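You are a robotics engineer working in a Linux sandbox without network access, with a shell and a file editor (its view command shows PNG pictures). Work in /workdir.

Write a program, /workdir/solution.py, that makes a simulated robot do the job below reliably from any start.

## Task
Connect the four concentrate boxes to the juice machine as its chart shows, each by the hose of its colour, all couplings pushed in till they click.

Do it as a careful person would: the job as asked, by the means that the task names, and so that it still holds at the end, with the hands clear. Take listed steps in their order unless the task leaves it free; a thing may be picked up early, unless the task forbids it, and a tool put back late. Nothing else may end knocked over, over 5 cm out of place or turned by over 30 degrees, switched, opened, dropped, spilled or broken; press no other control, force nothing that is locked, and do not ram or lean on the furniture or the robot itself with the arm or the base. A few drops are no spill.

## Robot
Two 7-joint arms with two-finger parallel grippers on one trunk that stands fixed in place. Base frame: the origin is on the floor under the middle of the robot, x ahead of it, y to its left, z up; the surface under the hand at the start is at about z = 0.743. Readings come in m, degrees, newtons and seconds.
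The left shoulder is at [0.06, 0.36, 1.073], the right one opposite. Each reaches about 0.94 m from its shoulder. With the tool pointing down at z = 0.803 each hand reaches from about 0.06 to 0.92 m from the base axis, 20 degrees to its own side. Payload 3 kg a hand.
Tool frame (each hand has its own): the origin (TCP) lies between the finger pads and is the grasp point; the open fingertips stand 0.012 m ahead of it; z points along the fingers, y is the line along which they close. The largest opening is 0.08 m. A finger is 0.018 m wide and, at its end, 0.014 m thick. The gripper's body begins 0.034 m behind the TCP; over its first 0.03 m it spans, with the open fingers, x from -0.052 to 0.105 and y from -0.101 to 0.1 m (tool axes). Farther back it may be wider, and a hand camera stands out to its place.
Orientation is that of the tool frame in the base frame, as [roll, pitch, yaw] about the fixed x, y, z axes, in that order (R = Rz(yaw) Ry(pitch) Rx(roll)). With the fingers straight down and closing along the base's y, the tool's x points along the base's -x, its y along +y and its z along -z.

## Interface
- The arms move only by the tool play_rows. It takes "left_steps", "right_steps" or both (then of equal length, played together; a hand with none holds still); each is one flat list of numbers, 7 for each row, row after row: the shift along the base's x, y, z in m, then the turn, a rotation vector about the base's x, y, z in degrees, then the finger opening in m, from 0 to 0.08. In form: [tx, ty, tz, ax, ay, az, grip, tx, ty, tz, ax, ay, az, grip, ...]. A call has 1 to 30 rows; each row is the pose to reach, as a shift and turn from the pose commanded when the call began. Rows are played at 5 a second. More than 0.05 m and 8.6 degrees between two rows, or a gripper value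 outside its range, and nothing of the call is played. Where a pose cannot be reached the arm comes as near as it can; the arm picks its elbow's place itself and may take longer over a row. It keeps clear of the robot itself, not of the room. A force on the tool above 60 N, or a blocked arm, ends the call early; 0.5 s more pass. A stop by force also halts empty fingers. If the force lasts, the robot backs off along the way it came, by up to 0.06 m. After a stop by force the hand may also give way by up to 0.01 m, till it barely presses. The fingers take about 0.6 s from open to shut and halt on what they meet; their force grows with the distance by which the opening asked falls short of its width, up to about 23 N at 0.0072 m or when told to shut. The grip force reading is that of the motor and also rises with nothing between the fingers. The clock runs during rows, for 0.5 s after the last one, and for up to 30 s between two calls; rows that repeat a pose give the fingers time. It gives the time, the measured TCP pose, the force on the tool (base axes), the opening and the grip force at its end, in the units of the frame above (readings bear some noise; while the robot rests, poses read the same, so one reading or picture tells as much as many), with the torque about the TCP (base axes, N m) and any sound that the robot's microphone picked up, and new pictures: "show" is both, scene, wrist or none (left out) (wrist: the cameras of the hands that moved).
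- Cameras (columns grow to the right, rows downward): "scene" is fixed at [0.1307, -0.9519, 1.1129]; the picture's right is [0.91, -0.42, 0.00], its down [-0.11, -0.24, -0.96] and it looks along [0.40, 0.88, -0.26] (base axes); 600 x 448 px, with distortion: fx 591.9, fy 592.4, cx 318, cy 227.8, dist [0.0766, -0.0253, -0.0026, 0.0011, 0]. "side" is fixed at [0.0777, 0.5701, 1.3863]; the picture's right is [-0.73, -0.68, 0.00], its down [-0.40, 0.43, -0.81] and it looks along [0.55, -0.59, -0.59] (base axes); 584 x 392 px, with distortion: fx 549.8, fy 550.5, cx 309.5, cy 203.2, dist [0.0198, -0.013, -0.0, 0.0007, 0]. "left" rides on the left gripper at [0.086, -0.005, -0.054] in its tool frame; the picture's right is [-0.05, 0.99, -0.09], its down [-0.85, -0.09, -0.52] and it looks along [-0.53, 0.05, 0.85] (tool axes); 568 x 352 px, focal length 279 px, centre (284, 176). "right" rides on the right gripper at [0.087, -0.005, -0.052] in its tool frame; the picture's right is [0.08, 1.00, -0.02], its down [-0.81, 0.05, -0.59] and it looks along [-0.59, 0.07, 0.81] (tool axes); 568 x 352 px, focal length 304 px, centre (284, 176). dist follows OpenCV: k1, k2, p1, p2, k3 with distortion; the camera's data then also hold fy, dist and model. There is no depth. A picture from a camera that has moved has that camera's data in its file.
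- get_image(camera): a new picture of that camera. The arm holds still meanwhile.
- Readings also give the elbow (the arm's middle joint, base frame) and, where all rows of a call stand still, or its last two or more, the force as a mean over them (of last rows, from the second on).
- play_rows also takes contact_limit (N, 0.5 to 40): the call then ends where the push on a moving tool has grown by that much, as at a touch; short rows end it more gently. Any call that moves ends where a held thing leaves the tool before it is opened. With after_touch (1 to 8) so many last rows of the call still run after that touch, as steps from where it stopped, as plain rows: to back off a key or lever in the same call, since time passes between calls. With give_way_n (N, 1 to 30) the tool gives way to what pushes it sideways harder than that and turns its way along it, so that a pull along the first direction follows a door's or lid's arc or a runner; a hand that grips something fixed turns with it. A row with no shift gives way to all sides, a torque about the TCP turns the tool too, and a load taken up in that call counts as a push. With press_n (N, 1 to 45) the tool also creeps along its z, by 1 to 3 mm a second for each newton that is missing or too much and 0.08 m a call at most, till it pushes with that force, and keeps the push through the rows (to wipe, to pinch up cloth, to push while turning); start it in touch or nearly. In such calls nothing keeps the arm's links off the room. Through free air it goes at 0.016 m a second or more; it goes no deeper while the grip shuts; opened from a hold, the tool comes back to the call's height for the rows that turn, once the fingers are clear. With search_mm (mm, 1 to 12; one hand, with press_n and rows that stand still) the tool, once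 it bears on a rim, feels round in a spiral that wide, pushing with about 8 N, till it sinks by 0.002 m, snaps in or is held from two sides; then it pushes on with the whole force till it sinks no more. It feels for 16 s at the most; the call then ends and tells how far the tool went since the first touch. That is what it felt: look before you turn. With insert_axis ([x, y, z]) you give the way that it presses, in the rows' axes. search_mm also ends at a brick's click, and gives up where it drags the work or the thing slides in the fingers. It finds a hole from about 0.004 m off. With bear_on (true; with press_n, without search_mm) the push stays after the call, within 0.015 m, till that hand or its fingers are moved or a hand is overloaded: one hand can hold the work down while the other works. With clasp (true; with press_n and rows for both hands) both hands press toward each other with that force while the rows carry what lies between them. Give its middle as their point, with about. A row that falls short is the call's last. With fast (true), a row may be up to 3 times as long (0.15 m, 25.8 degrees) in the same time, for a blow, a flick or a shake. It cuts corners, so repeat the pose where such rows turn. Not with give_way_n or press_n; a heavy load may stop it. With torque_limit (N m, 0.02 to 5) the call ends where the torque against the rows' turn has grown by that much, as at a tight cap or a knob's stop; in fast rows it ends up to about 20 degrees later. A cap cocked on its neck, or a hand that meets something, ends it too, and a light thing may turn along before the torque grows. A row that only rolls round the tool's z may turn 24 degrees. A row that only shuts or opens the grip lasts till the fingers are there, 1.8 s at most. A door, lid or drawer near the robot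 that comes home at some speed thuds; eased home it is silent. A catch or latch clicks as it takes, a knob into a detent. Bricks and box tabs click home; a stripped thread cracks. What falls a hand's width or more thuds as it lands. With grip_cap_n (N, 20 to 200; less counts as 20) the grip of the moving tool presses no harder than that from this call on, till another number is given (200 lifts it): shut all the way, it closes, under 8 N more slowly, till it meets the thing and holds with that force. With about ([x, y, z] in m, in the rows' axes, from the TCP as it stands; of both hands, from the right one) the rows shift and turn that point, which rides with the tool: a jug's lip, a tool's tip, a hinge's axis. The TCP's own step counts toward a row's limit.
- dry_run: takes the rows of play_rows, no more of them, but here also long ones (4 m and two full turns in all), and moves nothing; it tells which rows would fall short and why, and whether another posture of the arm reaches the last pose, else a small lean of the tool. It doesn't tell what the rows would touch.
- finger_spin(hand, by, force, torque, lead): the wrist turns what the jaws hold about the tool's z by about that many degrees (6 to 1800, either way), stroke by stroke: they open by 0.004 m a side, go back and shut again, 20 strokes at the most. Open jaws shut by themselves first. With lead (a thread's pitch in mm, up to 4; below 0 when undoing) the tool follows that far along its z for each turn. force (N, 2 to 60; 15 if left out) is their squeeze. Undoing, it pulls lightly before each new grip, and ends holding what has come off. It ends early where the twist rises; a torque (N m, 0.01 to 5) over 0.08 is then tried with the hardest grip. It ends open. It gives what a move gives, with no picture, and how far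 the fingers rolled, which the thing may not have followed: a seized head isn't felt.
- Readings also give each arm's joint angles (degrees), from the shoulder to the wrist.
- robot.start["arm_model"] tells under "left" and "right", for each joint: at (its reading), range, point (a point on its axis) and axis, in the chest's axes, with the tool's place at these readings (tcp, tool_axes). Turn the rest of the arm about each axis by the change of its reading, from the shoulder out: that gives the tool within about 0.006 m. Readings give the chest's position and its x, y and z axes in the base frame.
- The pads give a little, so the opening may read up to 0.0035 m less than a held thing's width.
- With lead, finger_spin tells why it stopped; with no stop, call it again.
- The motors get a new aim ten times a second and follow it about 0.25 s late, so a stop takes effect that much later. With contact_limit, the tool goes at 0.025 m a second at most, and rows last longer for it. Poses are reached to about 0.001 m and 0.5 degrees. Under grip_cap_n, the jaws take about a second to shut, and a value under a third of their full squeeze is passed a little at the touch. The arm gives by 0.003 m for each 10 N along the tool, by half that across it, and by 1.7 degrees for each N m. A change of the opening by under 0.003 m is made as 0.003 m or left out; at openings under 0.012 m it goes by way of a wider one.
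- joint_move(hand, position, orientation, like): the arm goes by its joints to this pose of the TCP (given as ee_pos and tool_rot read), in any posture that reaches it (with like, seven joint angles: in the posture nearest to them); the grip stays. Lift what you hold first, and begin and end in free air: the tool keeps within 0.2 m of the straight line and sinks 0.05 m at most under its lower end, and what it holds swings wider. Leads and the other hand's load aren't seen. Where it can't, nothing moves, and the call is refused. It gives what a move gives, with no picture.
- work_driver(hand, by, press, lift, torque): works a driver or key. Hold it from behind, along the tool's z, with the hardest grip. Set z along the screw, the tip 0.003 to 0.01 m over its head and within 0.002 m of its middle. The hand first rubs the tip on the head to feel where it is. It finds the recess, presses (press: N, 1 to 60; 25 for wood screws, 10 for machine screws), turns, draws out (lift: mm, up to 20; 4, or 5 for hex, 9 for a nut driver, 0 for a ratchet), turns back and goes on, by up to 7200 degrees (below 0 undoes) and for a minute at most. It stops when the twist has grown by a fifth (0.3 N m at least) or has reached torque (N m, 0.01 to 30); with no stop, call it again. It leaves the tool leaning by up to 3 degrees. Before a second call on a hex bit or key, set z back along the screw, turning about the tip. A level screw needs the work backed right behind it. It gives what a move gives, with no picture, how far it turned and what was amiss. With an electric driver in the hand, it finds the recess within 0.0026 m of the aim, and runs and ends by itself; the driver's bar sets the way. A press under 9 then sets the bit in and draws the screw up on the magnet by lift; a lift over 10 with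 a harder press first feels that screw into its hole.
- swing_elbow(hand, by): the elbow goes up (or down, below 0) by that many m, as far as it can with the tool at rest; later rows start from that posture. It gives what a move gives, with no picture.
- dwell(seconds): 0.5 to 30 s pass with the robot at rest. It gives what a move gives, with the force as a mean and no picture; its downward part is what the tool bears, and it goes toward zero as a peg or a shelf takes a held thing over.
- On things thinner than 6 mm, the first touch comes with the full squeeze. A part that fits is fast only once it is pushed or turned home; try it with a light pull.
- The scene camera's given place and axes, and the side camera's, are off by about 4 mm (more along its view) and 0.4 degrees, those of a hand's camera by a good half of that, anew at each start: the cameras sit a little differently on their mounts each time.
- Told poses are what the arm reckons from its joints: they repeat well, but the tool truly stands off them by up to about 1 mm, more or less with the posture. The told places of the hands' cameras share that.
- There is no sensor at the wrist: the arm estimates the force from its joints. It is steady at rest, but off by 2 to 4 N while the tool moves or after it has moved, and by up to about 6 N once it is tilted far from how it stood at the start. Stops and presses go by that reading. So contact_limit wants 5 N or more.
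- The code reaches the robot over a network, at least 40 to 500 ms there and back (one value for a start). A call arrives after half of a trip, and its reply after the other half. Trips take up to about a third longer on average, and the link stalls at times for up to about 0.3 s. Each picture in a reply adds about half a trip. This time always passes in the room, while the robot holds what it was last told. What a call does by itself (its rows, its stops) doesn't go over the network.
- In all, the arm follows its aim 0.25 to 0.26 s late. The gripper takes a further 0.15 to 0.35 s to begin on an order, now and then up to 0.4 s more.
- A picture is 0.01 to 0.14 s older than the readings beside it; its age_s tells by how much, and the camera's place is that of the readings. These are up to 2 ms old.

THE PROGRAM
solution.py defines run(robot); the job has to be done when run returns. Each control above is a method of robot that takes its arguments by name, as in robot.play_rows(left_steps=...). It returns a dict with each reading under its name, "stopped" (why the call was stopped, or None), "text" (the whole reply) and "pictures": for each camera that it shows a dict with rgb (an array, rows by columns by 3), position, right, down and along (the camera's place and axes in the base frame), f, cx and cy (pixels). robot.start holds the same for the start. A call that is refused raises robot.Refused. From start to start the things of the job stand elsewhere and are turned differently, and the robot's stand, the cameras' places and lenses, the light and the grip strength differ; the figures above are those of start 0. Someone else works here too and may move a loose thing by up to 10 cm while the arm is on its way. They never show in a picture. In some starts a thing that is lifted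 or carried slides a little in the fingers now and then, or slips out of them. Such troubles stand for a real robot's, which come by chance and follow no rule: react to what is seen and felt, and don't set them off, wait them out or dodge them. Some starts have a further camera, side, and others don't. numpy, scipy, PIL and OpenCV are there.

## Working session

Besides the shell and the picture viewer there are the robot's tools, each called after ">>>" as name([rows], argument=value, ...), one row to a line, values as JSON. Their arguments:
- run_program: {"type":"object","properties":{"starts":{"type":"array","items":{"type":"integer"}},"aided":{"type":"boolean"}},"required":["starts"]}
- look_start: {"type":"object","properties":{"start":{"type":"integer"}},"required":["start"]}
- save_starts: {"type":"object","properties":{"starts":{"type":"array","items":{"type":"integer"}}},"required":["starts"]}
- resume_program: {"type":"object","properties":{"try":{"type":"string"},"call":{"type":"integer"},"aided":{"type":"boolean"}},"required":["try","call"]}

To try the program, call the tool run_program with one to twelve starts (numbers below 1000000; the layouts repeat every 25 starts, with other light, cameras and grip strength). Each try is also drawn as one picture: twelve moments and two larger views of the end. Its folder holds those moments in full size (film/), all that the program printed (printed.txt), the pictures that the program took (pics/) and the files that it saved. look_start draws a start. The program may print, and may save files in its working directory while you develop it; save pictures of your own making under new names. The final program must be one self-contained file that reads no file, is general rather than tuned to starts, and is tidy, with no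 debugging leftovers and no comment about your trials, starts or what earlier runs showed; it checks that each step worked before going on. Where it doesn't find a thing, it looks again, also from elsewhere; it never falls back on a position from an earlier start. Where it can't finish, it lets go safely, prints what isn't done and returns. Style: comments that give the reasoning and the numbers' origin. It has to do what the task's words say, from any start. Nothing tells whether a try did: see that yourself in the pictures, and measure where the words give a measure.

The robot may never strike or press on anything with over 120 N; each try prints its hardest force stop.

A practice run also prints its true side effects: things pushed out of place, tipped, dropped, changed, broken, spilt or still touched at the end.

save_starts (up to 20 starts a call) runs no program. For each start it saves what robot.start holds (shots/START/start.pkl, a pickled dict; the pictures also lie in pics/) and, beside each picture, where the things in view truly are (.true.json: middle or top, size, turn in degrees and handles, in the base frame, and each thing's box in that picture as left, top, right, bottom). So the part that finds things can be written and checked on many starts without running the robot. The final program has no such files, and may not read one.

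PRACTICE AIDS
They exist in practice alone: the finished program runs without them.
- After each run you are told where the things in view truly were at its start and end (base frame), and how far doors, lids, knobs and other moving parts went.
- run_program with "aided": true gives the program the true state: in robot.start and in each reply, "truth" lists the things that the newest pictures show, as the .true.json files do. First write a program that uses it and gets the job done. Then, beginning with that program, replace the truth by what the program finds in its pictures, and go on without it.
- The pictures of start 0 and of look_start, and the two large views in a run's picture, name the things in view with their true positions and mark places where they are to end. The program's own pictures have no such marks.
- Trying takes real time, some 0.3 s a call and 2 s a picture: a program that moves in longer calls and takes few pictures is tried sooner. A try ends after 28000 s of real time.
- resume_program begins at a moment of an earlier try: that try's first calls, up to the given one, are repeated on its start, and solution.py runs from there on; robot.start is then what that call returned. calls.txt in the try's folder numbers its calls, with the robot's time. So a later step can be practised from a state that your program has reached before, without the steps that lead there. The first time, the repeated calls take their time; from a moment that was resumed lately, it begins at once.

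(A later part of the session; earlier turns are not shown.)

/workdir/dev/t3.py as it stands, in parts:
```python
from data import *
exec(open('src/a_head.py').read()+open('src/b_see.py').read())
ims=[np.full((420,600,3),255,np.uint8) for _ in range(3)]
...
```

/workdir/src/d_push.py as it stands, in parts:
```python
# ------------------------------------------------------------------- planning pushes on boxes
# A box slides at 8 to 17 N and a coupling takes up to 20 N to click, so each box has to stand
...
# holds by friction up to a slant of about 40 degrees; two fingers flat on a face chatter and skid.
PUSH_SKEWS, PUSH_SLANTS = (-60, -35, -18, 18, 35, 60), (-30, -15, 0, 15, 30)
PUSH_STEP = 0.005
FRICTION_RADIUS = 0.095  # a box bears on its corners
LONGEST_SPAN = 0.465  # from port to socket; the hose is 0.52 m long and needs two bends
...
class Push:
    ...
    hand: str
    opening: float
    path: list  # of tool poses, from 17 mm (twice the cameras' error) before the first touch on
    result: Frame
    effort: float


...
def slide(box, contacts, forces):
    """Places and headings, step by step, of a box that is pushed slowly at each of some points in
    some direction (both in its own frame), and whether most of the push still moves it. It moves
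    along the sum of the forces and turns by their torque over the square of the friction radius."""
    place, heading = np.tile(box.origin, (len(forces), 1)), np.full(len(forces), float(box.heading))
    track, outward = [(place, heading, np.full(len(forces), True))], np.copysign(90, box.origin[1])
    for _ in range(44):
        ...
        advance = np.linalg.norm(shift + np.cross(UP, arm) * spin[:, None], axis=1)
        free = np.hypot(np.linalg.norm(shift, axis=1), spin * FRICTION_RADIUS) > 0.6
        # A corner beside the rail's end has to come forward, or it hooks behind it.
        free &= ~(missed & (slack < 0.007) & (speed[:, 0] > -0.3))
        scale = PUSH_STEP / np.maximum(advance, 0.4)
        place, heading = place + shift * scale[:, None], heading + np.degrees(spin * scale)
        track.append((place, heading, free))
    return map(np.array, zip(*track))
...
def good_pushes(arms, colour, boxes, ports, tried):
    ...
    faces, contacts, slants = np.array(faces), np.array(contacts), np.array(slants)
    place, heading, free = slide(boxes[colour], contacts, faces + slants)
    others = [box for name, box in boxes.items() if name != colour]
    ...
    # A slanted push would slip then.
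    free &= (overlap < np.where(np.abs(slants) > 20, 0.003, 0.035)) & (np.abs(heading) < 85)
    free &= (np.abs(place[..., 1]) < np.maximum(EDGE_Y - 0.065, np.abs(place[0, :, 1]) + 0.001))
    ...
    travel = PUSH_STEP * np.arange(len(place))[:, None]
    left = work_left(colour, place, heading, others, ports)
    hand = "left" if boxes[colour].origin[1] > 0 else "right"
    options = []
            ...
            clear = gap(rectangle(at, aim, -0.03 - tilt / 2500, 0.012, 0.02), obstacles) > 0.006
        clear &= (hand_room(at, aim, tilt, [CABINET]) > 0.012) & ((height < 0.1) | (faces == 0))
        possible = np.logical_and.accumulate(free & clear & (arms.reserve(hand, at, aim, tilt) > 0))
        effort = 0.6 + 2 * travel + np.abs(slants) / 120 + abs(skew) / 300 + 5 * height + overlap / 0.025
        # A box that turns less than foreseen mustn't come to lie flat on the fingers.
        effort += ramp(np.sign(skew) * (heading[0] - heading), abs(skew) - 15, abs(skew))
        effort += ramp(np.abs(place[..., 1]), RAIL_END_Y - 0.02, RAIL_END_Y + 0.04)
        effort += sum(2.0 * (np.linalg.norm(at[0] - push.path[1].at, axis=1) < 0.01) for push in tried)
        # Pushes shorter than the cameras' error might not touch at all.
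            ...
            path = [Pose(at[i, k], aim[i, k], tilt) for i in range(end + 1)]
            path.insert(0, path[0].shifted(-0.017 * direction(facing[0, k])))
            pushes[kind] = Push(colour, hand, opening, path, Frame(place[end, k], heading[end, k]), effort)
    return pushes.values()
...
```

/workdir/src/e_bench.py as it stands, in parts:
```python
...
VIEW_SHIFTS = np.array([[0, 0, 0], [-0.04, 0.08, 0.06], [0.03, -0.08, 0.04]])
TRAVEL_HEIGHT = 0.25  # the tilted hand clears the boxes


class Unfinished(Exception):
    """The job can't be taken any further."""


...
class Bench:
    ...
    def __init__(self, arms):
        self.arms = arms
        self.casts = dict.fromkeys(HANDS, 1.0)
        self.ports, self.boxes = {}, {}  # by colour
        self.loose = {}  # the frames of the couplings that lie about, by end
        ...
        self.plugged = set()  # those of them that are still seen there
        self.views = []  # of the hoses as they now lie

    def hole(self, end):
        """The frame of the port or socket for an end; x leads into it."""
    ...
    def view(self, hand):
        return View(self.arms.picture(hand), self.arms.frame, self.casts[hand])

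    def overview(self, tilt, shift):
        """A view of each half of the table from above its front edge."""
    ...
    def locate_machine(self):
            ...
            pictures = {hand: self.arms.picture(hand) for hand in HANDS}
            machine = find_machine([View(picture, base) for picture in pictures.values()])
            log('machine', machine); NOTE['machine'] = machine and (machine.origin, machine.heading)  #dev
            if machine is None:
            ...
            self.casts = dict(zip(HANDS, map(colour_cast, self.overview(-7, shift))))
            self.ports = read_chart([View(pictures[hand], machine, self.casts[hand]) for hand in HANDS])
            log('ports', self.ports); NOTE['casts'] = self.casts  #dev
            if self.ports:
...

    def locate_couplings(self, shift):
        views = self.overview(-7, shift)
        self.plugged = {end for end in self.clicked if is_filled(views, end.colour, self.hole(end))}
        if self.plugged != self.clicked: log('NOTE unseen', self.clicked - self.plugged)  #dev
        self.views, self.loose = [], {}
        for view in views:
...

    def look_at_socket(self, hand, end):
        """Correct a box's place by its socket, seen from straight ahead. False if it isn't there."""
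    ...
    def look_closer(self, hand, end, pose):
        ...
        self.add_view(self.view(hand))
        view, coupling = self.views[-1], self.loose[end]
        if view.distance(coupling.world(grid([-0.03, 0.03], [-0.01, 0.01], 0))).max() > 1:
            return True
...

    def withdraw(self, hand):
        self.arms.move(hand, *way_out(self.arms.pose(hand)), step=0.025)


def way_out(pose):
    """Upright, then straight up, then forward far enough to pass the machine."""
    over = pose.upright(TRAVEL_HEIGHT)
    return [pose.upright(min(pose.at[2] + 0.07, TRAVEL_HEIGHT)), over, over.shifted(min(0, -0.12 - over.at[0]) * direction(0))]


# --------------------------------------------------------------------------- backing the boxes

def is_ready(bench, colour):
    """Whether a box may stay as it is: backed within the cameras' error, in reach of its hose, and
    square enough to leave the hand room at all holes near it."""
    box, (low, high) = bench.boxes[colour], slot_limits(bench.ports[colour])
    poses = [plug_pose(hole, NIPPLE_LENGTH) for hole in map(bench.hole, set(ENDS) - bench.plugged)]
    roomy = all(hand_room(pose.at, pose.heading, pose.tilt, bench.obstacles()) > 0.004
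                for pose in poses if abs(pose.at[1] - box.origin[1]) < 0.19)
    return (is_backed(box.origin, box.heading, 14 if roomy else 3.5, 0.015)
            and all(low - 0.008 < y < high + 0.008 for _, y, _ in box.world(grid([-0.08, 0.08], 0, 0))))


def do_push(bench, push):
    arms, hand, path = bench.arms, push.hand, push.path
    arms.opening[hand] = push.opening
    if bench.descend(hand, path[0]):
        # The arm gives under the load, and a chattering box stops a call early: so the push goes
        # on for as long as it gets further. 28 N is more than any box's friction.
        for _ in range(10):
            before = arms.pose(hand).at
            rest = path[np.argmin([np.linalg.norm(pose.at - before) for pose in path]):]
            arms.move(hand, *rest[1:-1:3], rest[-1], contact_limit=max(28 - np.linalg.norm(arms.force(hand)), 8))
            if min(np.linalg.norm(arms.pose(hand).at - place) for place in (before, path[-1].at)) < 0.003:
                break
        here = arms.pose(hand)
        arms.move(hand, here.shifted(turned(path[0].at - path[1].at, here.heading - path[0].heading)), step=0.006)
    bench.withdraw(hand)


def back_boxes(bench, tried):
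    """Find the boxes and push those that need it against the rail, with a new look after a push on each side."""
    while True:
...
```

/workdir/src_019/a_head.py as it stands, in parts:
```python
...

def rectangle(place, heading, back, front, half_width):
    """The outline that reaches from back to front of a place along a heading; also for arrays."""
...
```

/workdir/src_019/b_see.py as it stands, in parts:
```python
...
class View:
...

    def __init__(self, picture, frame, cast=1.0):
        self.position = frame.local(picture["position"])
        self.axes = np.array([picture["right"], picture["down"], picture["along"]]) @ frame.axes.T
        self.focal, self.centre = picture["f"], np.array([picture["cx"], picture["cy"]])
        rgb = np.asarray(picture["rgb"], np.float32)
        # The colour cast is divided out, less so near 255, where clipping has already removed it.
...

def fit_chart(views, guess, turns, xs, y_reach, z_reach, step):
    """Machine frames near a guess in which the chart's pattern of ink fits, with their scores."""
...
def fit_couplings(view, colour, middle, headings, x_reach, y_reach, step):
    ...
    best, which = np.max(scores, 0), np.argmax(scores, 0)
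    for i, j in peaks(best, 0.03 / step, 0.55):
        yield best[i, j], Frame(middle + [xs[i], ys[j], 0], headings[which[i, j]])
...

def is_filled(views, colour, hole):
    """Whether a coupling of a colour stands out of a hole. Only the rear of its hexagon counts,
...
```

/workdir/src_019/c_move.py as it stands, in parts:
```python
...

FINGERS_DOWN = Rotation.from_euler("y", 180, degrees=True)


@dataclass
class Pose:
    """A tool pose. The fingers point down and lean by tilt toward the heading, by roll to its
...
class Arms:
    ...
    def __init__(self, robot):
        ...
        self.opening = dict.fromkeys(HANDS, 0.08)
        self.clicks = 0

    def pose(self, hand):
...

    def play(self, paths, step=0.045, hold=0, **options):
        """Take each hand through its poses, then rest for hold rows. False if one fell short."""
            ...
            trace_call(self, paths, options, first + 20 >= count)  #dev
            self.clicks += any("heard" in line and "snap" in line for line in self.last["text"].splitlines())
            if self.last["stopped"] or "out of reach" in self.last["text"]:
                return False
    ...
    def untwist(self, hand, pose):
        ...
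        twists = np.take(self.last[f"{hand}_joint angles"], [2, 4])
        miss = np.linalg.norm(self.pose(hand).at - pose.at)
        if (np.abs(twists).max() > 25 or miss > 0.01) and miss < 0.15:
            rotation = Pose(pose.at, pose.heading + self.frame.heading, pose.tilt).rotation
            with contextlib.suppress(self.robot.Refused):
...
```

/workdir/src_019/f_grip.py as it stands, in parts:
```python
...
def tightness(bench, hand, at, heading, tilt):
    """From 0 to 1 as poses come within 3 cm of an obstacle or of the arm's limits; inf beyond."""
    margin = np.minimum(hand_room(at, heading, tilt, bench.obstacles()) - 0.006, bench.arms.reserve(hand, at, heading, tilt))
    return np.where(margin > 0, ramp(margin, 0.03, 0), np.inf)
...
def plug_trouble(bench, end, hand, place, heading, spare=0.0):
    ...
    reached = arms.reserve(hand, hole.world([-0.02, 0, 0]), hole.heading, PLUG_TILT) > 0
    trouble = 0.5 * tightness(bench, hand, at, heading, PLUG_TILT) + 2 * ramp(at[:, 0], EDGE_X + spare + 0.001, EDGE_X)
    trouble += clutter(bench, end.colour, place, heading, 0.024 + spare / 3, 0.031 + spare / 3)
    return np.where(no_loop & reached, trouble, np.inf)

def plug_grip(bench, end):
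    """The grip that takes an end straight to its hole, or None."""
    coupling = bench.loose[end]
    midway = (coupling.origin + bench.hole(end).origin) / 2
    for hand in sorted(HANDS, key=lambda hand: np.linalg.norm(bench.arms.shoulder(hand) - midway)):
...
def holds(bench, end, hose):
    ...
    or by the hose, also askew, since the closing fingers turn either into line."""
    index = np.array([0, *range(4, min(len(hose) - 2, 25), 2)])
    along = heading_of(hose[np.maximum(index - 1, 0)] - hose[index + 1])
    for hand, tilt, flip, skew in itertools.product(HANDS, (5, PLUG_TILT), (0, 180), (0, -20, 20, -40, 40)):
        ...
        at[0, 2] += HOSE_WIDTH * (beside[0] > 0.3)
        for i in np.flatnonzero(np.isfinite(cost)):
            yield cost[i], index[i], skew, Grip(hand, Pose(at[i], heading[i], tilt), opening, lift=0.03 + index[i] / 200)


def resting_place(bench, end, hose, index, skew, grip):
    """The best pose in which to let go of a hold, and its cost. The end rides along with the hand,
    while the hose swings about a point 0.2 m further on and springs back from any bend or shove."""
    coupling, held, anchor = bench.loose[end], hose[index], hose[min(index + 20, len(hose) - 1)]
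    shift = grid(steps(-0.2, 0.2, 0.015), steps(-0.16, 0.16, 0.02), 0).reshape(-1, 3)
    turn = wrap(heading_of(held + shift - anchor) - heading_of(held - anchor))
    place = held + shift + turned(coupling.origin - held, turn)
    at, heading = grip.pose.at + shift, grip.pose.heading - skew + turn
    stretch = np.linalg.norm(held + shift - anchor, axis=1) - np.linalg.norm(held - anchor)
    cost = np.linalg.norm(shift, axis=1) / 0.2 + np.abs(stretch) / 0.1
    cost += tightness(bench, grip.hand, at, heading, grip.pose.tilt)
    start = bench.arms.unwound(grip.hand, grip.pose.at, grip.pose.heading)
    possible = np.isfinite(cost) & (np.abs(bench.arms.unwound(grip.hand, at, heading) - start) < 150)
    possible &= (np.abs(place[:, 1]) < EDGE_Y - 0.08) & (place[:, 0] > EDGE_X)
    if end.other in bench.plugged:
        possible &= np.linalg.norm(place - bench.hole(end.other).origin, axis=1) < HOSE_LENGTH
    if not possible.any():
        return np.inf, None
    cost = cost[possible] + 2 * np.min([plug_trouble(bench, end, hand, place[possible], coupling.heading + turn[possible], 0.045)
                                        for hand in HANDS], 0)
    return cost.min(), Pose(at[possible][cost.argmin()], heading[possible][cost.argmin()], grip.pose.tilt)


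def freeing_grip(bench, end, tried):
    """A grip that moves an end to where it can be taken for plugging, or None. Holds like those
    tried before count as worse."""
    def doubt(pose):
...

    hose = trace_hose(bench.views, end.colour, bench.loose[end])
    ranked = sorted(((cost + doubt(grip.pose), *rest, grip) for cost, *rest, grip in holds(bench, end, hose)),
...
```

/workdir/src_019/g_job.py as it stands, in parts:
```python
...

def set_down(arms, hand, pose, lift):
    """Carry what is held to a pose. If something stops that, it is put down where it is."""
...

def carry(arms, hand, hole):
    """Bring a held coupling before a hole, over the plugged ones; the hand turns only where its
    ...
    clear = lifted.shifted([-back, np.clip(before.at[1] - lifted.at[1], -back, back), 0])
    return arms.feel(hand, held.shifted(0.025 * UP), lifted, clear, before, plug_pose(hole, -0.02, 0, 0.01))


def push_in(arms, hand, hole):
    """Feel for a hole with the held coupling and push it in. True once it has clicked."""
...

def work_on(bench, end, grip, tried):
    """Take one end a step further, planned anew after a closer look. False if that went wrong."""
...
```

```bash
cd /workdir && cat > /tmp/e1.py <<'EOF'
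import sys; sys.path.insert(0,'dev')
from ed import *
# ---- seeing
sub('b_see.py',
'''    def __init__(self, picture, frame, cast=1.0):
        self.position = frame.local(picture["position"])
        self.axes = np.array([picture["right"], picture["down"], picture["along"]]) @ frame.axes.T
        self.focal, self.centre = picture["f"], np.array([picture["cx"], picture["cy"]])
''','''    def __init__(self, picture, frame, cast=1.0, offset=0.0):
        self.axes = np.array([picture["right"], picture["down"], picture["along"]]) @ frame.axes.T
        self.position = frame.local(picture["position"]) - offset * self.axes[0]
        # The told centre counts from the picture's corner, indices from the first pixel's middle.
        self.focal, self.centre = picture["f"], np.array([picture["cx"], picture["cy"]]) - 0.5
''',
'''def fit_chart(''','''def camera_offset(view, pose):
    """How far too much to the right a camera's place is told: as far as its own black fingertips,
    wide open with their middles 45.5 mm from the TCP, seem to be off."""
    step = 0.00025
    y, shifts = steps(-0.063, 0.063, step), steps(-0.007, 0.007, step)
    tips = grid(0.009, padded(shifts, y), steps(0, 0.008, step))
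    rgb = view.read(pose.at + tips @ pose.rotation.as_matrix().T)
    brightness = np.log(rgb.max(2) + 5).mean(1, keepdims=True)
    off_finger = np.abs(np.abs(y[:, None]) - 0.0455)
    score = match(brightness, ramp(off_finger, 0.004, 0.006), off_finger < 0.009)
    log('offset', shifts[score.argmax()], score.max())  #dev
    return shifts[score.argmax()] if score.max() > 0.45 else 0.0


def fit_chart(''',
'peaks(best, 0.03 / step, 0.55)','peaks(best, 0.03 / step, 0.62)')
between('b_see.py','def is_filled(','',
'''def filling(views, colour, hole):
    """How clearly a coupling of a colour stands out of a hole. Only the rear of its hexagon
    counts, since a socket has a halo of the same colour."""
    rear = hole.world(grid(steps(-0.028, -0.02, 0.002), steps(-0.024, 0.024, 0.002), 0))
    return cover(paint_at(views, [colour], rear), np.ones((5, 7))).max()


def trace_hose(views, colour, coupling):
    """Points 1 cm apart from a coupling's middle along its hose, while that is seen on the table."""
    points = list(coupling.world(grid(-steps(0, 0.03, 0.01), 0, 0)))
    heading, unseen = coupling.heading + 180, 0
    turns, ahead = steps(-45, 45, 3), steps(0.006, 0.03, 0.003)
    # Other hoses hide a few cm of it at most.
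    while len(points) < 100 * HOSE_LENGTH and unseen < 5 and not overhang(points[-1]):
        rays = points[-1] + direction(heading + turns)[:, None] * ahead[:, None]
        support = np.average(paint_at(views, [colour], rays), 1, 1 / ahead) - np.abs(turns) / 300
        unseen = 0 if support.max() > 0.2 else unseen + 1
        heading += 0 if unseen else turns[support.argmax()]
        sag = min(0.003, points[-1][2] - HEX_WIDTH / 2)  # from a hole down to the table
        points.append(points[-1] + 0.01 * direction(heading) - sag * UP)
    return np.array(points[:len(points) - unseen])


''')
sub('a_head.py','''def rectangle(''','''def overhang(places, margin=0.0):
    """How far places lie beyond the table's edges, or a margin inside them."""
    beyond = np.maximum(EDGE_X - places[..., 0], np.abs(places[..., 1]) - EDGE_Y)
    return np.maximum(0, beyond + margin)


def rectangle(''')
# ---- moving
sub('c_move.py',
'''        self.clicks = 0
''','''        self.heard = {"snap": 0, "pop": 0}  # couplings that went home, and that came off
''',
'''            self.clicks += any("heard" in line and "snap" in line for line in self.last["text"].splitlines())
''','''            for sound, line in itertools.product(self.heard, self.last["text"].splitlines()):
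                self.heard[sound] += "heard" in line and sound in line
''',
'''        miss = np.linalg.norm(self.pose(hand).at - pose.at)
        if (np.abs(twists).max() > 25 or miss > 0.01) and miss < 0.15:
''','''        miss = self.pose(hand).at - pose.at
        if (np.abs(twists).max() > 25 or np.linalg.norm(miss) > 0.01) and max(miss[0], -miss[2]) < 0.12:
''')
# ---- planner
sub('d_push.py',
'''    some direction (both in its own frame), and whether most of the push still moves it. It moves
''','''    some direction (both in its own frame), and the share of the push that still moves it. It moves
''',
'np.full(len(forces), True))]','np.ones(len(forces)))]',
'''        free = np.hypot(np.linalg.norm(shift, axis=1), spin * FRICTION_RADIUS) > 0.6
''','''        ease = np.hypot(np.linalg.norm(shift, axis=1), spin * FRICTION_RADIUS)
''',
'        free &= ~(missed &','        ease *= ~(missed &',
'track.append((place, heading, free))','track.append((place, heading, ease))',
'place, heading, free = slide(','place, heading, ease = slide(',
'    free &= (overlap <','    free = (ease > 0.5) & (overlap <',
'''    left = work_left(colour, place, heading, others, ports)
''','''    # A short push on a side's very end turns a box before it could tip, at any height.
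    steady = (faces == 0) | (np.abs(contacts[:, 0]) > 0.05) & (travel < 0.042)
    toil = np.maximum.accumulate(ramp(ease, 0.65, 0.5))
    left = work_left(colour, place, heading, others, ports)
''',
'((height < 0.1) | (faces == 0))','((height < 0.1) | steady)',
'+ 5 * height + overlap / 0.025\n','+ 5 * height + overlap / 0.025\n        effort += toil + 0.5 * (height > 0.1) * (faces != 0)\n',
'''        possible = np.logical_and.accumulate(free & clear & (arms.reserve(hand, at, aim, tilt) > 0))
''','''        possible = np.logical_and.accumulate(free & clear & (arms.access(hand, at, aim, tilt) > 0))
''',
'''            path.insert(0, path[0].shifted(-0.017 * direction(facing[0, k])))
''','''            path[:0] = [path[0].shifted(i * PUSH_STEP * direction(facing[0, k])) for i in range(-RUN_UP, 0)]
''',
'push.path[1].at','push.path[RUN_UP].at',
'''PUSH_STEP = 0.005
''','''PUSH_STEP, RUN_UP = 0.005, 3  # a push starts so many steps, twice the cameras' error, off the box
''',
'''    path: list  # of tool poses, from 17 mm (twice the cameras' error) before the first touch on
''','''    path: list  # of tool poses, a step apart
''')
sub('c_move.py','''    def play(self''','''    def access(self, hand, at, heading, tilt):
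        """The reserve at poses and at the upright ones from which the hand comes down to them."""
        over = (at - tilt / 1000 * direction(heading)) * [1, 1, 0] + TRAVEL_HEIGHT * UP
        return np.minimum(self.reserve(hand, at, heading, tilt), self.reserve(hand, over, heading, 0))

    def play(self''',
'''degrees=True)


@dataclass''','''degrees=True)
TRAVEL_HEIGHT = 0.25  # the hand clears the boxes


@dataclass''')
sub('e_bench.py','TRAVEL_HEIGHT = 0.25  # the tilted hand clears the boxes\n','')
EOF
python /tmp/e1.py && time python dev/t10.py 0:46
```

```text
pushes 4.869565217391305 failed 3 of 46
stops, skids [0.5652 0.    ]
6 216 13 ['green 0.070 0.255 -49']
29 216 13 ['green 0.074 0.266 -55']
35 301 11 ['yellow 0.023 -0.332 0']
real	3m24.168s
user	6m42.143s
sys	0m1.297s
```

View /workdir/view/b.png

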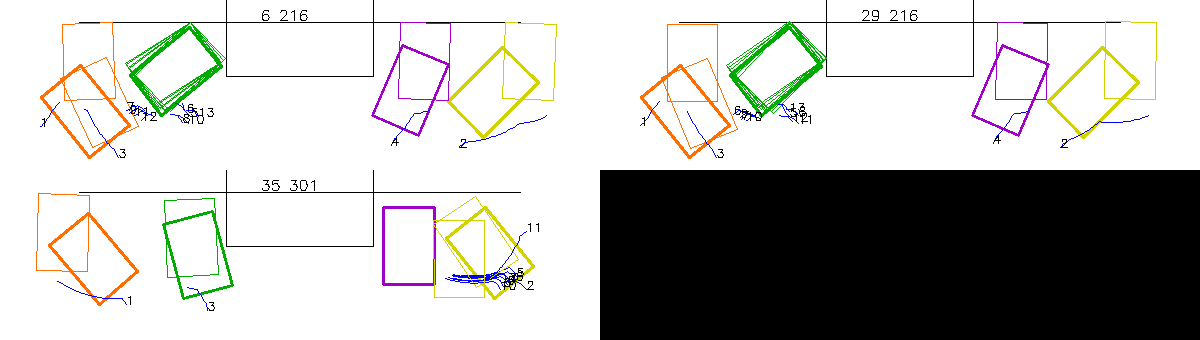

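```bash
cd /workdir && cat > /tmp/e2.py <<'EOF'
import sys; sys.path.insert(0,'dev')
from ed import *
sub('d_push.py',
'(-30, -15, 0, 15, 30)','(-38, -28, -15, 0, 15, 28, 38)',
'np.abs(slants) / 120','(slants / 42) ** 4',
'''        effort += sum(2.0 * (np.linalg.norm(at[0] - push.path[RUN_UP].at, axis=1) < 0.01) for push in tried)
''','''        for push in tried:  # if it could be made again, it has come to nothing
            effort += np.linalg.norm(touch[0] - push.touch, axis=1) < 0.012
            effort += np.linalg.norm(at[0] - push.path[RUN_UP].at, axis=1) < 0.012
''',
'''    opening: float
    path''','''    opening: float
    touch: np.ndarray
    path''',
'Push(colour, hand, opening, path,','Push(colour, hand, opening, touch[0, k], path,')

# ---- bench
sub('e_bench.py',
'''        self.casts = dict.fromkeys(HANDS, 1.0)
        self.ports''','''        self.casts, self.offsets = dict.fromkeys(HANDS, 1.0), dict.fromkeys(HANDS, 0.0)
        self.ports''',
'''self.arms.frame, self.casts[hand])

    def overview''','''self.arms.frame, self.casts[hand], self.offsets[hand])

    def overview''',
'''            machine = find_machine([View(picture, base) for picture in pictures.values()])
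''','''            self.offsets = {hand: camera_offset(View(pictures[hand], base), self.arms.pose(hand)) for hand in HANDS}
            machine = find_machine([View(pictures[hand], base, offset=self.offsets[hand]) for hand in HANDS])
''',
'''View(pictures[hand], machine, self.casts[hand])''','''View(pictures[hand], machine, self.casts[hand], self.offsets[hand])''',
"NOTE['casts'] = self.casts  #dev","NOTE['casts'] = self.casts; NOTE['offsets'] = self.offsets  #dev",
'''        self.plugged = {end for end in self.clicked if is_filled(views, end.colour, self.hole(end))}
        if self.plugged != self.clicked: log('NOTE unseen', self.clicked - self.plugged)  #dev
''','''        self.check_plugged(views)
''',
'''    def locate_couplings(''','''    def check_plugged(self, views):
        """A click is trusted while anything of the coupling shows, since hoses may hide most of it.
        After a pop, the one that shows least has come off."""
        fills = {end: filling(views, end.colour, self.hole(end)) for end in self.clicked}
        emptiest = sorted(fills, key=fills.get)[:self.arms.heard["pop"]]
        self.arms.heard["pop"] = 0
        self.clicked -= {end for end in emptiest if fills[end] < 0.22}
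        self.plugged = {end for end in self.clicked if fills[end] > 0.05}
        log('  filled', ' '.join('%.2f' % f for f in sorted(fills.values())))  #dev
        if self.plugged != fills.keys(): log('NOTE unseen', fills.keys() - self.plugged)  #dev

    def locate_couplings(''',
'''    def look_at_socket(''','''    def hose(self, end):
        """Points 1 cm apart from an end along its hose. An end that is hidden or hangs over the edge
        is reckoned from the other one, as if the unseen rest of the hose ran straight on."""
        if end in self.loose:
            return trace_hose(self.views, end.colour, self.loose[end])
        hole = self.hole(end.other)
        other = self.loose.get(end.other, Frame(hole.world([-HEX_LENGTH / 2, 0, 0]), hole.heading))
        seen = trace_hose(self.views, end.colour, other)
        rest = np.arange(1, 100 * HOSE_LENGTH + 5 - len(seen))
        return np.vstack([seen, seen[-1] + np.outer(rest, seen[-1] - seen[-2]) * [1, 1, 0]])[::-1]

    def look_at_socket(''',
'''        view, coupling = self.views[-1], self.loose[end]
        if view.distance(''','''        view, coupling = self.views[-1], self.loose.get(end)
        if coupling is None or view.distance(''')
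between('e_bench.py','    def withdraw(','# ------',
'''    def withdraw(self, hand):
        """Take an empty hand up by feel: a plugged hose that has caught on it could tip its box. If
        one has, the hand goes down again and slips out from under it."""
        arms, start = self.arms, self.arms.pose(hand)
        for way in (0, 90, -90, 180):
            if arms.feel(hand, *way_out(arms.pose(hand))):
                return
            if not arms.last["stopped"]:
                break
            log('NOTE hooked')  #dev
            low = start.shifted(0.01 * UP)
            arms.feel(hand, low, low.shifted(0.05 * direction(start.heading + way)))
        # The wrist can't right itself here; in free air the next overview will see to that.
        high = arms.pose(hand).at_height(0.4)
        arms.feel(hand, high, high.shifted(min(0, -0.25 - high.at[0]) * direction(0)))


def way_out(pose):
    """Upright, then straight up, then forward to pass the machine, and higher than a hose reaches."""
    over = pose.upright(TRAVEL_HEIGHT)
    return [pose.upright(min(pose.at[2] + 0.07, TRAVEL_HEIGHT)), over,
            over.shifted([min(0, -0.12 - over.at[0]), 0, 0.06])]


''')
between('e_bench.py','def do_push(','def back_boxes(',
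'''def do_push(bench, push):
    arms, hand, rest = bench.arms, push.hand, push.path
    arms.opening[hand] = push.opening
    if bench.descend(hand, rest[0]):
        # A box sticks and slips. At 8 mm a second its jerks stay small, and 30 N is more than it
        # needs. After a stop the push goes on from there, for as long as it gets further.
        while len(rest) > 1:
            if arms.move(hand, *rest[1:7], step=0.002, contact_limit=max(30 - np.linalg.norm(arms.force(hand)), 6)):
                rest = rest[6:]
                continue
            here = arms.pose(hand).at
            made = np.argmin([np.linalg.norm(pose.at - here) for pose in rest])
            rest = [pose.shifted((here - rest[made].at) * [1, 1, 0]) for pose in rest[made:]] if made else []
        first, touch, here = push.path[0], push.path[RUN_UP], arms.pose(hand)
        arms.move(hand, here.shifted(1.3 * turned(first.at - touch.at, here.heading - first.heading)), step=0.005)
    bench.withdraw(hand)


''')

# ---- grips
sub('f_grip.py',
'bench.arms.reserve(hand, at, heading, tilt))','bench.arms.access(hand, at, heading, tilt))',
'''+ 2 * ramp(at[:, 0], EDGE_X + spare + 0.001, EDGE_X)
    trouble += clutter(bench, end.colour, place, heading, 0.024 + spare / 3, 0.031 + spare / 3)
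''','''+ 2 * (overhang(at) > 0)
    trouble += clutter(bench, end.colour, place, heading, 0.024 + spare, 0.031 + spare)
''',
'''    index = np.array([0, *range(4, min(len(hose) - 2, 25), 2)])
    along''','''    index = np.array([0, *range(4, min(len(hose) - 2, 35), 2)])
    seen = np.where(index, paint_at(bench.views, [end.colour], hose[None, index])[0] > 0.1, end in bench.loose)
    seen &= overhang(hose[index]) < 0.01
    along''',
'np.flatnonzero(np.isfinite(cost))','np.flatnonzero(seen & np.isfinite(cost))',
'lift=0.03 + index[i] / 200','lift=0.08 + index[i] / 400')
between('f_grip.py','def resting_place(','def freeing_grip(',
'''def resting_place(bench, end, hose, index, skew, grip):
    """The best pose in which to let go of a hold, and its cost. The end rides along with the hand,
    while the hose swings about a point 0.3 m further on. It is too stiff to be shoved: it would
    spring back, or its other end go over the edge."""
    held, anchor = hose[index], hose[min(index + 30, len(hose) - 1)]
    shift = grid(steps(-0.21, 0.21, 0.015), steps(-0.22, 0.22, 0.02), 0).reshape(-1, 3)
    turn = wrap(heading_of(held + shift - anchor) - heading_of(held - anchor))
    place, facing = held + shift + turned(hose[0] - held, turn), heading_of(hose[0] - hose[1]) + turn
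    at, heading = grip.pose.at + shift, grip.pose.heading - skew + turn
    stretch = np.linalg.norm(held + shift - anchor, axis=1) - np.linalg.norm(held - anchor)
    tied = end.other in bench.plugged
    cost = np.linalg.norm(shift, axis=1) / 0.2 + np.maximum(stretch / 0.1, -stretch / 0.025)
    cost += tightness(bench, grip.hand, at, heading, grip.pose.tilt) + overhang(place, 0.045 if tied else 0.07) / 0.012
    start = bench.arms.unwound(grip.hand, grip.pose.at, grip.pose.heading)
    possible = np.isfinite(cost) & (np.abs(bench.arms.unwound(grip.hand, at, heading) - start) < 150)
    possible &= np.linalg.norm(shift, axis=1) > 0.025
    if tied:
        possible &= np.linalg.norm(place - bench.hole(end.other).origin, axis=1) < HOSE_LENGTH
    if not possible.any():
        return np.inf, None
    trouble = [plug_trouble(bench, end, hand, place[possible], facing[possible], 0.015) for hand in HANDS]
    cost = cost[possible] + 2 * np.min(trouble, 0)
    return cost.min(), Pose(at[possible][cost.argmin()], heading[possible][cost.argmin()], grip.pose.tilt)


''')
sub('f_grip.py','hose = trace_hose(bench.views, end.colour, bench.loose[end])','hose = bench.hose(end)')

# ---- job
between('g_job.py','def set_down(','def carry(',
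'''def set_down(arms, hand, poses, lift):
    """Put what is held down at the first of some poses that it gets to, or else where it is."""
    for pose in poses:
        height = pose.at[2] + lift
        if holds_any(arms, hand) and arms.feel(hand, arms.pose(hand).upright(height), pose.upright(height)):
            break
    else:
        pose = arms.pose(hand).at_height(pose.at[2] + HOSE_WIDTH)
    if holds_any(arms, hand) and arms.feel(hand, pose.shifted(0.025 * UP)):
        touch_down(arms, hand, pose.shifted(0.002 * UP))


''')
sub('g_job.py','plug_pose(hole, -0.02, 0, 0.01))','plug_pose(hole, -0.016, 0, 0.015))')
between('g_job.py','def push_in(','def work_on(',
'''def relax(arms, hand):
    """Take the load off a hand; the arm gives by about 0.25 mm for each newton."""
    arms.move(hand, arms.pose(hand).shifted(0.00025 * arms.force(hand)))


def push_in(arms, hand, hole, slack, aim):
    """Feel for a hole with the held coupling and push it in; a box may first slide back by its
    slack. True once it has clicked."""
    clicks, inward = arms.heard["snap"], direction(hole.heading)

    def clicked():
        return arms.heard["snap"] > clicks

    def entered():
        return (arms.pose(hand).at - plug_pose(hole, slack + 0.006).at) @ inward > 0

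    def press(force, *path, **options):
        arms.move(hand, *path, press_n=force, insert_axis=list(inward @ arms.frame.axes), **options)
        log('  depth', hole.local(arms.pose(hand).at) - hole.local(plug_pose(hole, 0).at), clicked(), 'slack %.4f' % slack)  #dev

    def wiggle(force):
        # Any load from the side binds the nipple, so the hand gives way and circles about it.
        at, nipple = arms.pose(hand).at, 0.04 * inward - PLUG_GRIP[2] * UP
        circle = [Pose(at, hole.heading + 3 * np.sin(phase), PLUG_TILT + 3 * np.cos(phase))
                  for phase in np.linspace(0, 2 * np.pi, 13)]
        if holds_any(arms, hand) and not clicked():
            press(force, *circle, Pose(at, hole.heading, PLUG_TILT), give_way_n=2, about=list(nipple @ arms.frame.axes))

    def regrip(pose):
        relax(arms, hand)
        arms.grip(hand, 0.026)
        arms.move(hand, pose, step=0.004)
        arms.grip(hand, 0)

    if not (holds_hexagon(arms, hand) and arms.feel(hand, plug_pose(hole, -0.015, *aim))):
        return False
    arms.move(hand, plug_pose(hole, slack + 0.02, *aim), step=0.003, contact_limit=7)
    for _ in range(2):  # the first search may only slide a box home against the rail
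        if holds_any(arms, hand) and not (clicked() or entered()):
            press(18, hold=11, search_mm=6)
    if entered():
        sunk = arms.pose(hand)
        wiggle(30)
        wiggle(42)
        if holds_any(arms, hand) and not clicked():
            # The coupling may have slid back between the fingers: push it from behind its hexagon.
            arms.picture(hand); log('NOTE regrip')  #dev
            regrip(sunk.shifted(-0.016 * inward))
            wiggle(42)
            if not clicked():
                regrip(sunk.shifted(-0.004 * inward))
    if not clicked():
        arms.picture(hand)  #dev
        arms.move(hand, arms.pose(hand).shifted(-0.03 * inward), step=0.005)
    return clicked()


def plug(bench, end, grip):
    """Plug a held end in, or else put it back: a search in vain leaves it askew in the fingers."""
    arms, hand, hole, box = bench.arms, grip.hand, bench.hole(end), bench.boxes[end.colour]
    slack = hind_corner(box.origin, box.heading)[1] if end.goal == "box" else 0.0
    bench.clicked.discard(end)
    if not (carry(arms, hand, hole) and push_in(arms, hand, hole, slack, next(bench.aims[end]))):
        log('plug', end, 'NONE')  #dev
        set_down(arms, hand, [grip.pose], 0.085)
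        return False
    log('plug', end, 'CLICK')  #dev
    bench.clicked.add(end)
    relax(arms, hand)
    if end.goal == "box":
        moved = arms.pose(hand).at - plug_pose(hole, NIPPLE_LENGTH).at
        bench.place_box(end.colour, Frame(hole.origin + moved, hole.heading))
    return True


def next_move(bench, tried):
    """The end to work on next and the grip for it. A hose that is begun gets finished. Otherwise one
    that could fall off the table comes first, then the hindmost, to which plugged hoses would bar
    the way. Its box's end leads and draws the hose after it, where the other end would shove it."""
    def rank(end):
        begun = end.other in bench.plugged
        places = np.array([bench.loose.get(either, bench.hole(either)).origin for either in (end, end.other)])
        setbacks = len(tried[end]) // 4 + (not begun) * (end.goal == "machine")
        setbacks += End(end.colour, "box") not in bench.plugged and not is_ready(bench, end.colour)
        return setbacks, not begun, -overhang(places, 0.035).max(), -places[:, 0].max(), len(tried[end])

    def is_open(end):
        pose = plug_pose(bench.hole(end), 0)
        return (end not in bench.plugged and len(tried[end]) < 12
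                and {end, end.other} & (bench.loose.keys() | bench.plugged)
                and hand_room(pose.at, pose.heading, pose.tilt, bench.obstacles()) > 0)

    for end in sorted(filter(is_open, ENDS), key=rank):
        grip = plug_grip(bench, end) or freeing_grip(bench, end, tried[end])
        if grip:
            return end, grip
    return None, None


''')
sub('g_job.py','set_down(bench.arms, grip.hand, grip.set_down, grip.lift)','set_down(bench.arms, grip.hand, [grip.set_down, grip.pose], grip.lift)')
sub('f_grip.py','''    coupling = bench.loose[end]
    midway''','''    if end not in bench.loose:
        return None
    coupling = bench.loose[end]
    midway''')
sub('e_bench.py','''        self.views = []  # of the hoses as they now lie
''','''        self.views = []  # of the hoses as they now lie
        self.aims = {end: itertools.cycle(AIMS) for end in ENDS}
''','''

class Unfinished''','''# The same, to the left and upward, for tries at a hole; the search finds it from 4 mm off.
AIMS = ((0, 0.001), (0, -0.001), (0.004, 0.001), (-0.004, 0.001), (0, 0.005))


class Unfinished''')
EOF
python /tmp/e2.py && dev/build.sh && time python dev/mock.py 019_start305 250 && grep -v '^  c' /tmp/mock/log.txt | head -40 | cut -c1-200; time python dev/t10.py 6 29 35
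```

```text
1394 solution.py
ok, cut off
offset -0.00024999999999999415 0.82284695
offset -0.0014999999999999953 0.78407204
machine Frame(origin=array([ 0.7421, -0.1169,  0.748 ]), heading=np.float64(-1.5))
ports {'orange': np.int64(1), 'yellow': np.int64(2), 'green': np.int64(3), 'purple': np.int64(0)}
boxes 0.94 h82 0.037 0.383 26 | 0.95 h129 0.002 0.222 -6 | 0.94 h332 0.080 -0.238 1 | 0.91 h105 0.011 -0.422 50
plan orange z8* n23 > 0.083 0.423 0 ; green z8* n16 > 0.059 0.219 0
plan yellow z8* n39 > 0.080 -0.330 4 ; yellow z8* n5 > 0.082 -0.327 2
boxes 0.91 h80 0.083 0.404 0 | 0.92 h133 0.054 0.220 1 | 0.93 h332 0.080 -0.238 1 | 0.90 h103 0.079 -0.368 8
  filled 
couplings orange ['0.89 -0.054 -0.164 -75', '0.86 -0.106 0.392 90']
couplings yellow ['0.89 -0.180 0.280 90', '0.84 -0.106 -0.280 -75']
couplings green ['0.90 -0.246 0.300 75', '0.87 -0.266 -0.252 -75']
couplings purple ['0.92 -0.198 0.176 90', '0.84 -0.162 -0.386 -90']
table False -0.012 0.736
table False -0.012 0.736
table False -0.012 0.736
  hold 1.02 + 2.46 at 0 skew 0 of 52
  hold 1.02 + 2.22 at 0 skew 0 of 52
  hold 1.10 + 2.57 at 0 skew -40 of 52
  hold 1.27 + 2.19 at 0 skew 0 of 52
NEXT orange/box left (-0.106 0.392 0.0132 h-90 t5) -> (-0.136 0.472 0.0132 h-84 t5)
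socket 0.97 [(np.float64(0.001), np.float64(-0.0015))]
closer orange/box ['0.89 -0.108 0.396 96']
  hold 1.02 + 2.64 at 0 skew 0 of 52
  hold 1.19 + 2.49 at 0 skew 0 of 52
  hold 1.30 + 2.49 at 0 skew 20 of 52
  hold 1.32 + 2.64 at 0 skew 40 of 52
GRIP left (-0.108 0.396 0.0132 h-84 t5) -> (-0.123 0.496 0.0132 h-81 t5)
  filled 
couplings orange ['0.93 -0.112 0.412 90', '0.92 -0.060 -0.146 -75']
couplings yellow ['0.90 -0.180 0.278 90', '0.84 -0.106 -0.280 -75']
couplings green ['0.93 -0.246 0.298 75', '0.86 -0.266 -0.252 -75']
couplings purple ['0.93 -0.200 0.176 90', '0.85 -0.162 -0.386 -90']
NEXT orange/box left (-0.112 0.394 0.0155 h90 t30)
socket 0.96 [(np.float64(0.0), np.float64(-0.001))]
closer orange/box ['0.89 -0.110 0.413 90']
GRIP left (-0.110 0.395 0.0155 h90 t30)
  depth [0.019 0.    0.001] False slack -0.0010
  depth [0.019 0.    0.001] False slack -0.0010
NOTE regrip
pushes 11.333333333333334 failed 2 of 3
stops, skids [2.     5.6667]
6 216 13 ['green 0.060 0.250 -46']
29 216 13 ['green 0.068 0.249 -48']
real	0m50.468s
user	0m50.551s
sys	0m0.176s

real	0m12.222s
user	0m22.165s
sys	0m0.252s
```

```bash
cd /workdir && grep -E '^(boxes|plan|machine)' runs/019_start216/log.txt | head -24 | cut -c1-200; cat > /tmp/t.py <<'EOF'
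from t10 import *
import lib; lib.log=print
print(trial(6)[:3])
EOF
PYTHONPATH=dev python /tmp/t.py | cut -c1-250
```

```text
machine Frame(origin=array([ 0.7987, -0.1278,  0.748 ]), heading=np.float64(-4.5))
boxes 0.92 h86 -0.027 0.447 39 | 0.89 h135 0.057 0.259 -51 | 0.95 h332 0.021 -0.230 -23 | 0.92 h106 0.016 -0.402 -45
plan orange z8 n19 > 0.023 0.402 19 ; orange z8 n19 > 0.082 0.424 1 ; green z11* n28 > 0.065 0.210 -2
plan yellow z8 n16 > 0.045 -0.364 -26 ; yellow z8* n21 > 0.084 -0.405 -1 ; purple z8 n22 > 0.085 -0.261 -0
boxes 0.92 h85 0.009 0.396 19 | 0.88 h135 0.059 0.258 -51 | 0.96 h332 0.021 -0.230 -23 | 0.92 h105 0.047 -0.369 -26
plan orange z8 n20 > 0.081 0.413 2 ; green z11* n28 > 0.066 0.210 -1
plan yellow z8* n20 > 0.082 -0.408 -2 ; purple z8 n22 > 0.085 -0.261 -0
boxes 0.90 h82 0.078 0.415 0 | 0.88 h135 0.058 0.259 -51 | 0.95 h332 0.021 -0.230 -23 | 0.92 h107 0.075 -0.393 4
plan green z11* n28 > 0.066 0.210 -2
plan purple z8 n22 > 0.085 -0.261 -0
boxes 0.90 h83 0.078 0.415 0 | 0.88 h135 0.063 0.248 -38 | 0.95 h332 0.078 -0.254 0 | 0.92 h106 0.075 -0.393 4
plan green z8* n13 > 0.071 0.226 -17
boxes 0.90 h83 0.078 0.414 0 | 0.89 h139 0.066 0.229 -15 | 0.95 h332 0.078 -0.255 0 | 0.92 h105 0.075 -0.393 4
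plan green z8 n10 > 0.066 0.211 -2
boxes 0.90 h83 0.079 0.415 0 | 0.88 h139 0.063 0.225 -11 | 0.95 h332 0.078 -0.255 0 | 0.92 h105 0.075 -0.393 4
boxes 0.89 h83 0.079 0.415 0 | 0.90 h139 0.063 0.225 -11 | 0.95 h332 0.079 -0.255 0 | 0.92 h105 0.076 -0.394 4
boxes 0.90 h83 0.079 0.415 0 | 0.88 h139 0.063 0.225 -11 | 0.96 h332 0.079 -0.255 0 | 0.92 h105 0.076 -0.394 4
boxes 0.89 h83 0.080 0.415 0 | 0.89 h139 0.063 0.225 -10 | 0.94 h332 0.079 -0.260 0 | 0.92 h108 0.076 -0.393 4
boxes 0.90 h82 0.079 0.411 0 | 0.89 h139 0.067 0.229 -15 | 0.96 h332 0.079 -0.259 0 | 0.93 h105 0.080 -0.388 0Traceback (most recent call last):
  File "/tmp/t.py", line 1, in <module>
    from t10 import *
  File "/workdir/dev/t10.py", line 2, in <module>
    from lib import *
  File "/workdir/dev/lib.py", line 3, in <module>
    for f in sorted(glob.glob('src/[a-z]_*.py')): exec(compile(open(f).read(),f,'exec'))
                                                  ~~~~^^^^^^^^^^^^^^^^^^^^^^^^^^^^^^^^^^
  File "src/a_head.py", line 6, in <module>
    import cv2
ModuleNotFoundError: No module named 'cv2'
```

```bash
cd /workdir && cat > dev/t15.py <<'EOF'
from t10 import *
import lib,t10; lib.log=print
ex=t10.execute
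def e2(p,b,*a):
    n=len(EV); r=ex(p,b,*a); print('   touch',b.local(p.touch)[:2],'dir %d'%wrap(heading_of(p.path[5].at-p.path[3].at)-b.heading),p.path[3],'->',r.origin[:2],'%.0f'%r.heading,EV[n:],np.round(a[1:],2)); return r
t10.execute=e2
print(trial(int(sys.argv[1]))[:3])
EOF
python dev/t15.py 6 | cut -c1-220; awk '/plan green z11\* n28 > 0.066 0.210 -2$/,/h139 0.066 0.229/' runs/019_start216/log.txt | grep ' l ' | cut -c1-170
```

```text
plan green z17 n31 > 0.062 0.210 -2 ; orange z8* n20 > -0.009 0.388 21 ; orange z8* n25 > 0.078 0.406 1
plan yellow z8* n37 > 0.083 -0.485 -2 ; purple z8* n22 > 0.076 -0.262 -1
   touch [-0.0803 -0.0379] dir -52 (-0.022 0.315 0.1720 h-32 t8) -> [0.0601 0.2517] -47 ['off'] [ 0.09  0.6   0.78 12.  ]
   touch [-0.0818 -0.0353] dir -39 (-0.089 -0.342 0.0800 h14 t42) -> [ 0.0802 -0.4782] -2 [] [ 0.09  0.6   0.78 12.  ]
plan orange z8* n19 > -0.012 0.391 21 ; orange z8* n26 > 0.079 0.408 0 ; green z11* n29 > 0.064 0.210 -1
plan purple z8* n23 > 0.078 -0.261 0
   touch [0.0605 0.0531] dir -85 (-0.046 0.530 0.0800 h-70 t42) -> [-0.0091  0.3923] 22 [] [ 0.09  0.6   0.78 12.  ]
   touch [-0.0827 -0.0349] dir -40 (-0.081 -0.197 0.0800 h-5 t42) -> [ 0.0766 -0.2587] 1 [] [ 0.09  0.6   0.78 12.  ]
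plan orange z8* n26 > 0.079 0.411 1 ; green z11* n29 > 0.064 0.210 -1
   touch [-0.0824  0.0366] dir 19 (-0.112 0.362 0.0800 h3 t42) -> [0.0773 0.4088] 1 [] [ 0.09  0.6   0.78 12.  ]
plan green z11* n30 > 0.062 0.209 -1
   touch [-0.0823 -0.035 ] dir -80 (-0.029 0.323 0.1100 h-13 t42) -> [0.0601 0.2517] -47 ['off'] [ 0.09  0.6   0.78 12.  ]
plan green z11* n30 > 0.061 0.209 -1
   touch [-0.0821 -0.0354] dir -76 (-0.043 0.316 0.1100 h11 t42) -> [0.0601 0.2517] -47 ['off'] [ 0.09  0.6   0.78 12.  ]
plan green z17 n30 > 0.060 0.207 -0
   touch [-0.0806 -0.0181] dir -74 (-0.025 0.302 0.1720 h-65 t8) -> [0.0602 0.2504] -47 ['off'] [ 0.09  0.6   0.78 12.  ]
plan green z11* n29 > 0.063 0.208 -1
   touch [-0.0812 -0.0381] dir -94 (-0.045 0.311 0.1100 h13 t42) -> [0.0602 0.2504] -47 ['off'] [ 0.09  0.6   0.78 12.  ]
plan green z17 n30 > 0.059 0.207 1
   touch [-0.0815 -0.0204] dir -103 (-0.013 0.313 0.1720 h-29 t8) -> [0.0602 0.2504] -47 ['off'] [ 0.09  0.6   0.78 12.  ]
plan green z11* n29 > 0.063 0.209 -1
   touch [-0.0819 -0.0357] dir -99 (-0.029 0.320 0.1100 h-12 t42) -> [0.0602 0.2504] -47 ['off'] [ 0.09  0.6   0.78 12.  ]
plan green z17 n28 > 0.059 0.211 -2
   touch [-0.0813 -0.0384] dir -90 (-0.041 0.287 0.1720 h-64 t8) -> [0.0602 0.2504] -47 ['off'] [ 0.09  0.6   0.78 12.  ]
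plan green z17 n28 > 0.059 0.209 -2
   touch [-0.0811 -0.0194] dir -73 (-0.027 0.300 0.1720 h-64 t8) -> [0.0603 0.25  ] -47 ['off'] [ 0.09  0.6   0.78 12.  ]
(6, 13, ['green 0.060 0.250 -46'])
  c40 t122.3 l [-0.0911  0.3357  0.2494] 9 -0 0 F [-2.0, -1.3, 0.7] g 0.0398 J -3 1 62 15    
  c41 t129.0 l [-0.0486  0.3422  0.1114] 9 42 -0 F [1.3, -2.2, 1.7] g 0.0398 J -27 -7 -10 35  {'contact_limit': 11}  
  c42 t136.5 l [-0.0508  0.183   0.1091] 58 42 0 F [-0.5, 0.3, 0.5] g 0.0398 J -54 11 51 85  {'contact_limit': 25}  
  c43 t137.7 l [-0.0678  0.1832  0.1092] 58 42 0 F [-0.1, -0.5, 0.0] g 0.0398 J -56 12 49 85    
  c44 t140.6 l [-0.1204  0.1468  0.2493] 58 0 0 F [-0.3, -0.9, -0.2] g 0.0398 J -41 27 69 66    
  c45 t145.1 l [-0.4493  0.645   0.453 ] -0 -0 0 F [-1.8, 0.0, -1.9] g 0.0398 J -46 -37 96 2    
  c51 t169.4 l [-0.2635  0.2769  0.4749] -0 17 0 F [-0.1, -1.8, -0.9] g 0.0798 J -39 -21 64 31    
  c52 t172.3 l [-0.2622  0.2748  0.4745] -0 17 0 F [-1.5, -0.7, -1.1] g 0.0798 J 0 -6 61 20    
  c56 t180.6 l [-0.086   0.3214  0.2495] -8 -0 -0 F [-1.6, 0.9, -1.0] g 0.0398 J -3 2 63 0    
  c57 t188.5 l [-0.0445  0.3134  0.0798] -8 42 0 F [-0.2, -1.9, -1.1] g 0.0398 J -1 2 -15 0  {'contact_limit': 11}  
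  c58 t191.2 l [-0.0407  0.2835  0.0813] 0 42 -0 F [0.3, -1.3, -0.7] g 0.0398 J -15 14 -11 6  {'contact_limit': 26} the force on the tool changed by as much as was asked;
  c59 t193.0 l [-0.0442  0.2622  0.0812] 8 42 -1 F [-1.0, -2.0, -0.7] g 0.0398 J -26 23 -7 13  {'contact_limit': 26} the force on the tool changed by as much as was asked
  c60 t194.5 l [-0.0432  0.2449  0.0805] 13 42 -0 F [-19.6, 6.3, 4.5] g 0.0377 J -35 27 -1 21 MISS 0.006 {'contact_limit': 26}  
  c61 t195.5 l [-0.0444  0.2443  0.0806] 13 42 -0 F [-5.1, -1.9, 2.7] g 0.0395 J -35 27 -1 21  {'contact_limit': 8} the force on the tool changed by as much as was asked;
  c62 t196.8 l [-0.059   0.2495  0.0797] 13 42 0 F [0.8, -1.0, -1.7] g 0.0398 J -36 28 -3 22    
  c63 t199.8 l [-0.1206  0.2402  0.2498] 13 -0 -0 F [-0.9, -0.6, -1.5] g 0.0398 J -34 19 63 18    
  c64 t202.4 l [-0.2613  0.2741  0.4745] 0 17 -0 F [-1.5, -1.3, -0.4] g 0.0798 J -34 -18 63 29    
  c65 t205.1 l [-0.262   0.275   0.4745] -0 17 0 F [-0.3, -1.0, -0.8] g 0.0798 J 0 -6 61 20    
```

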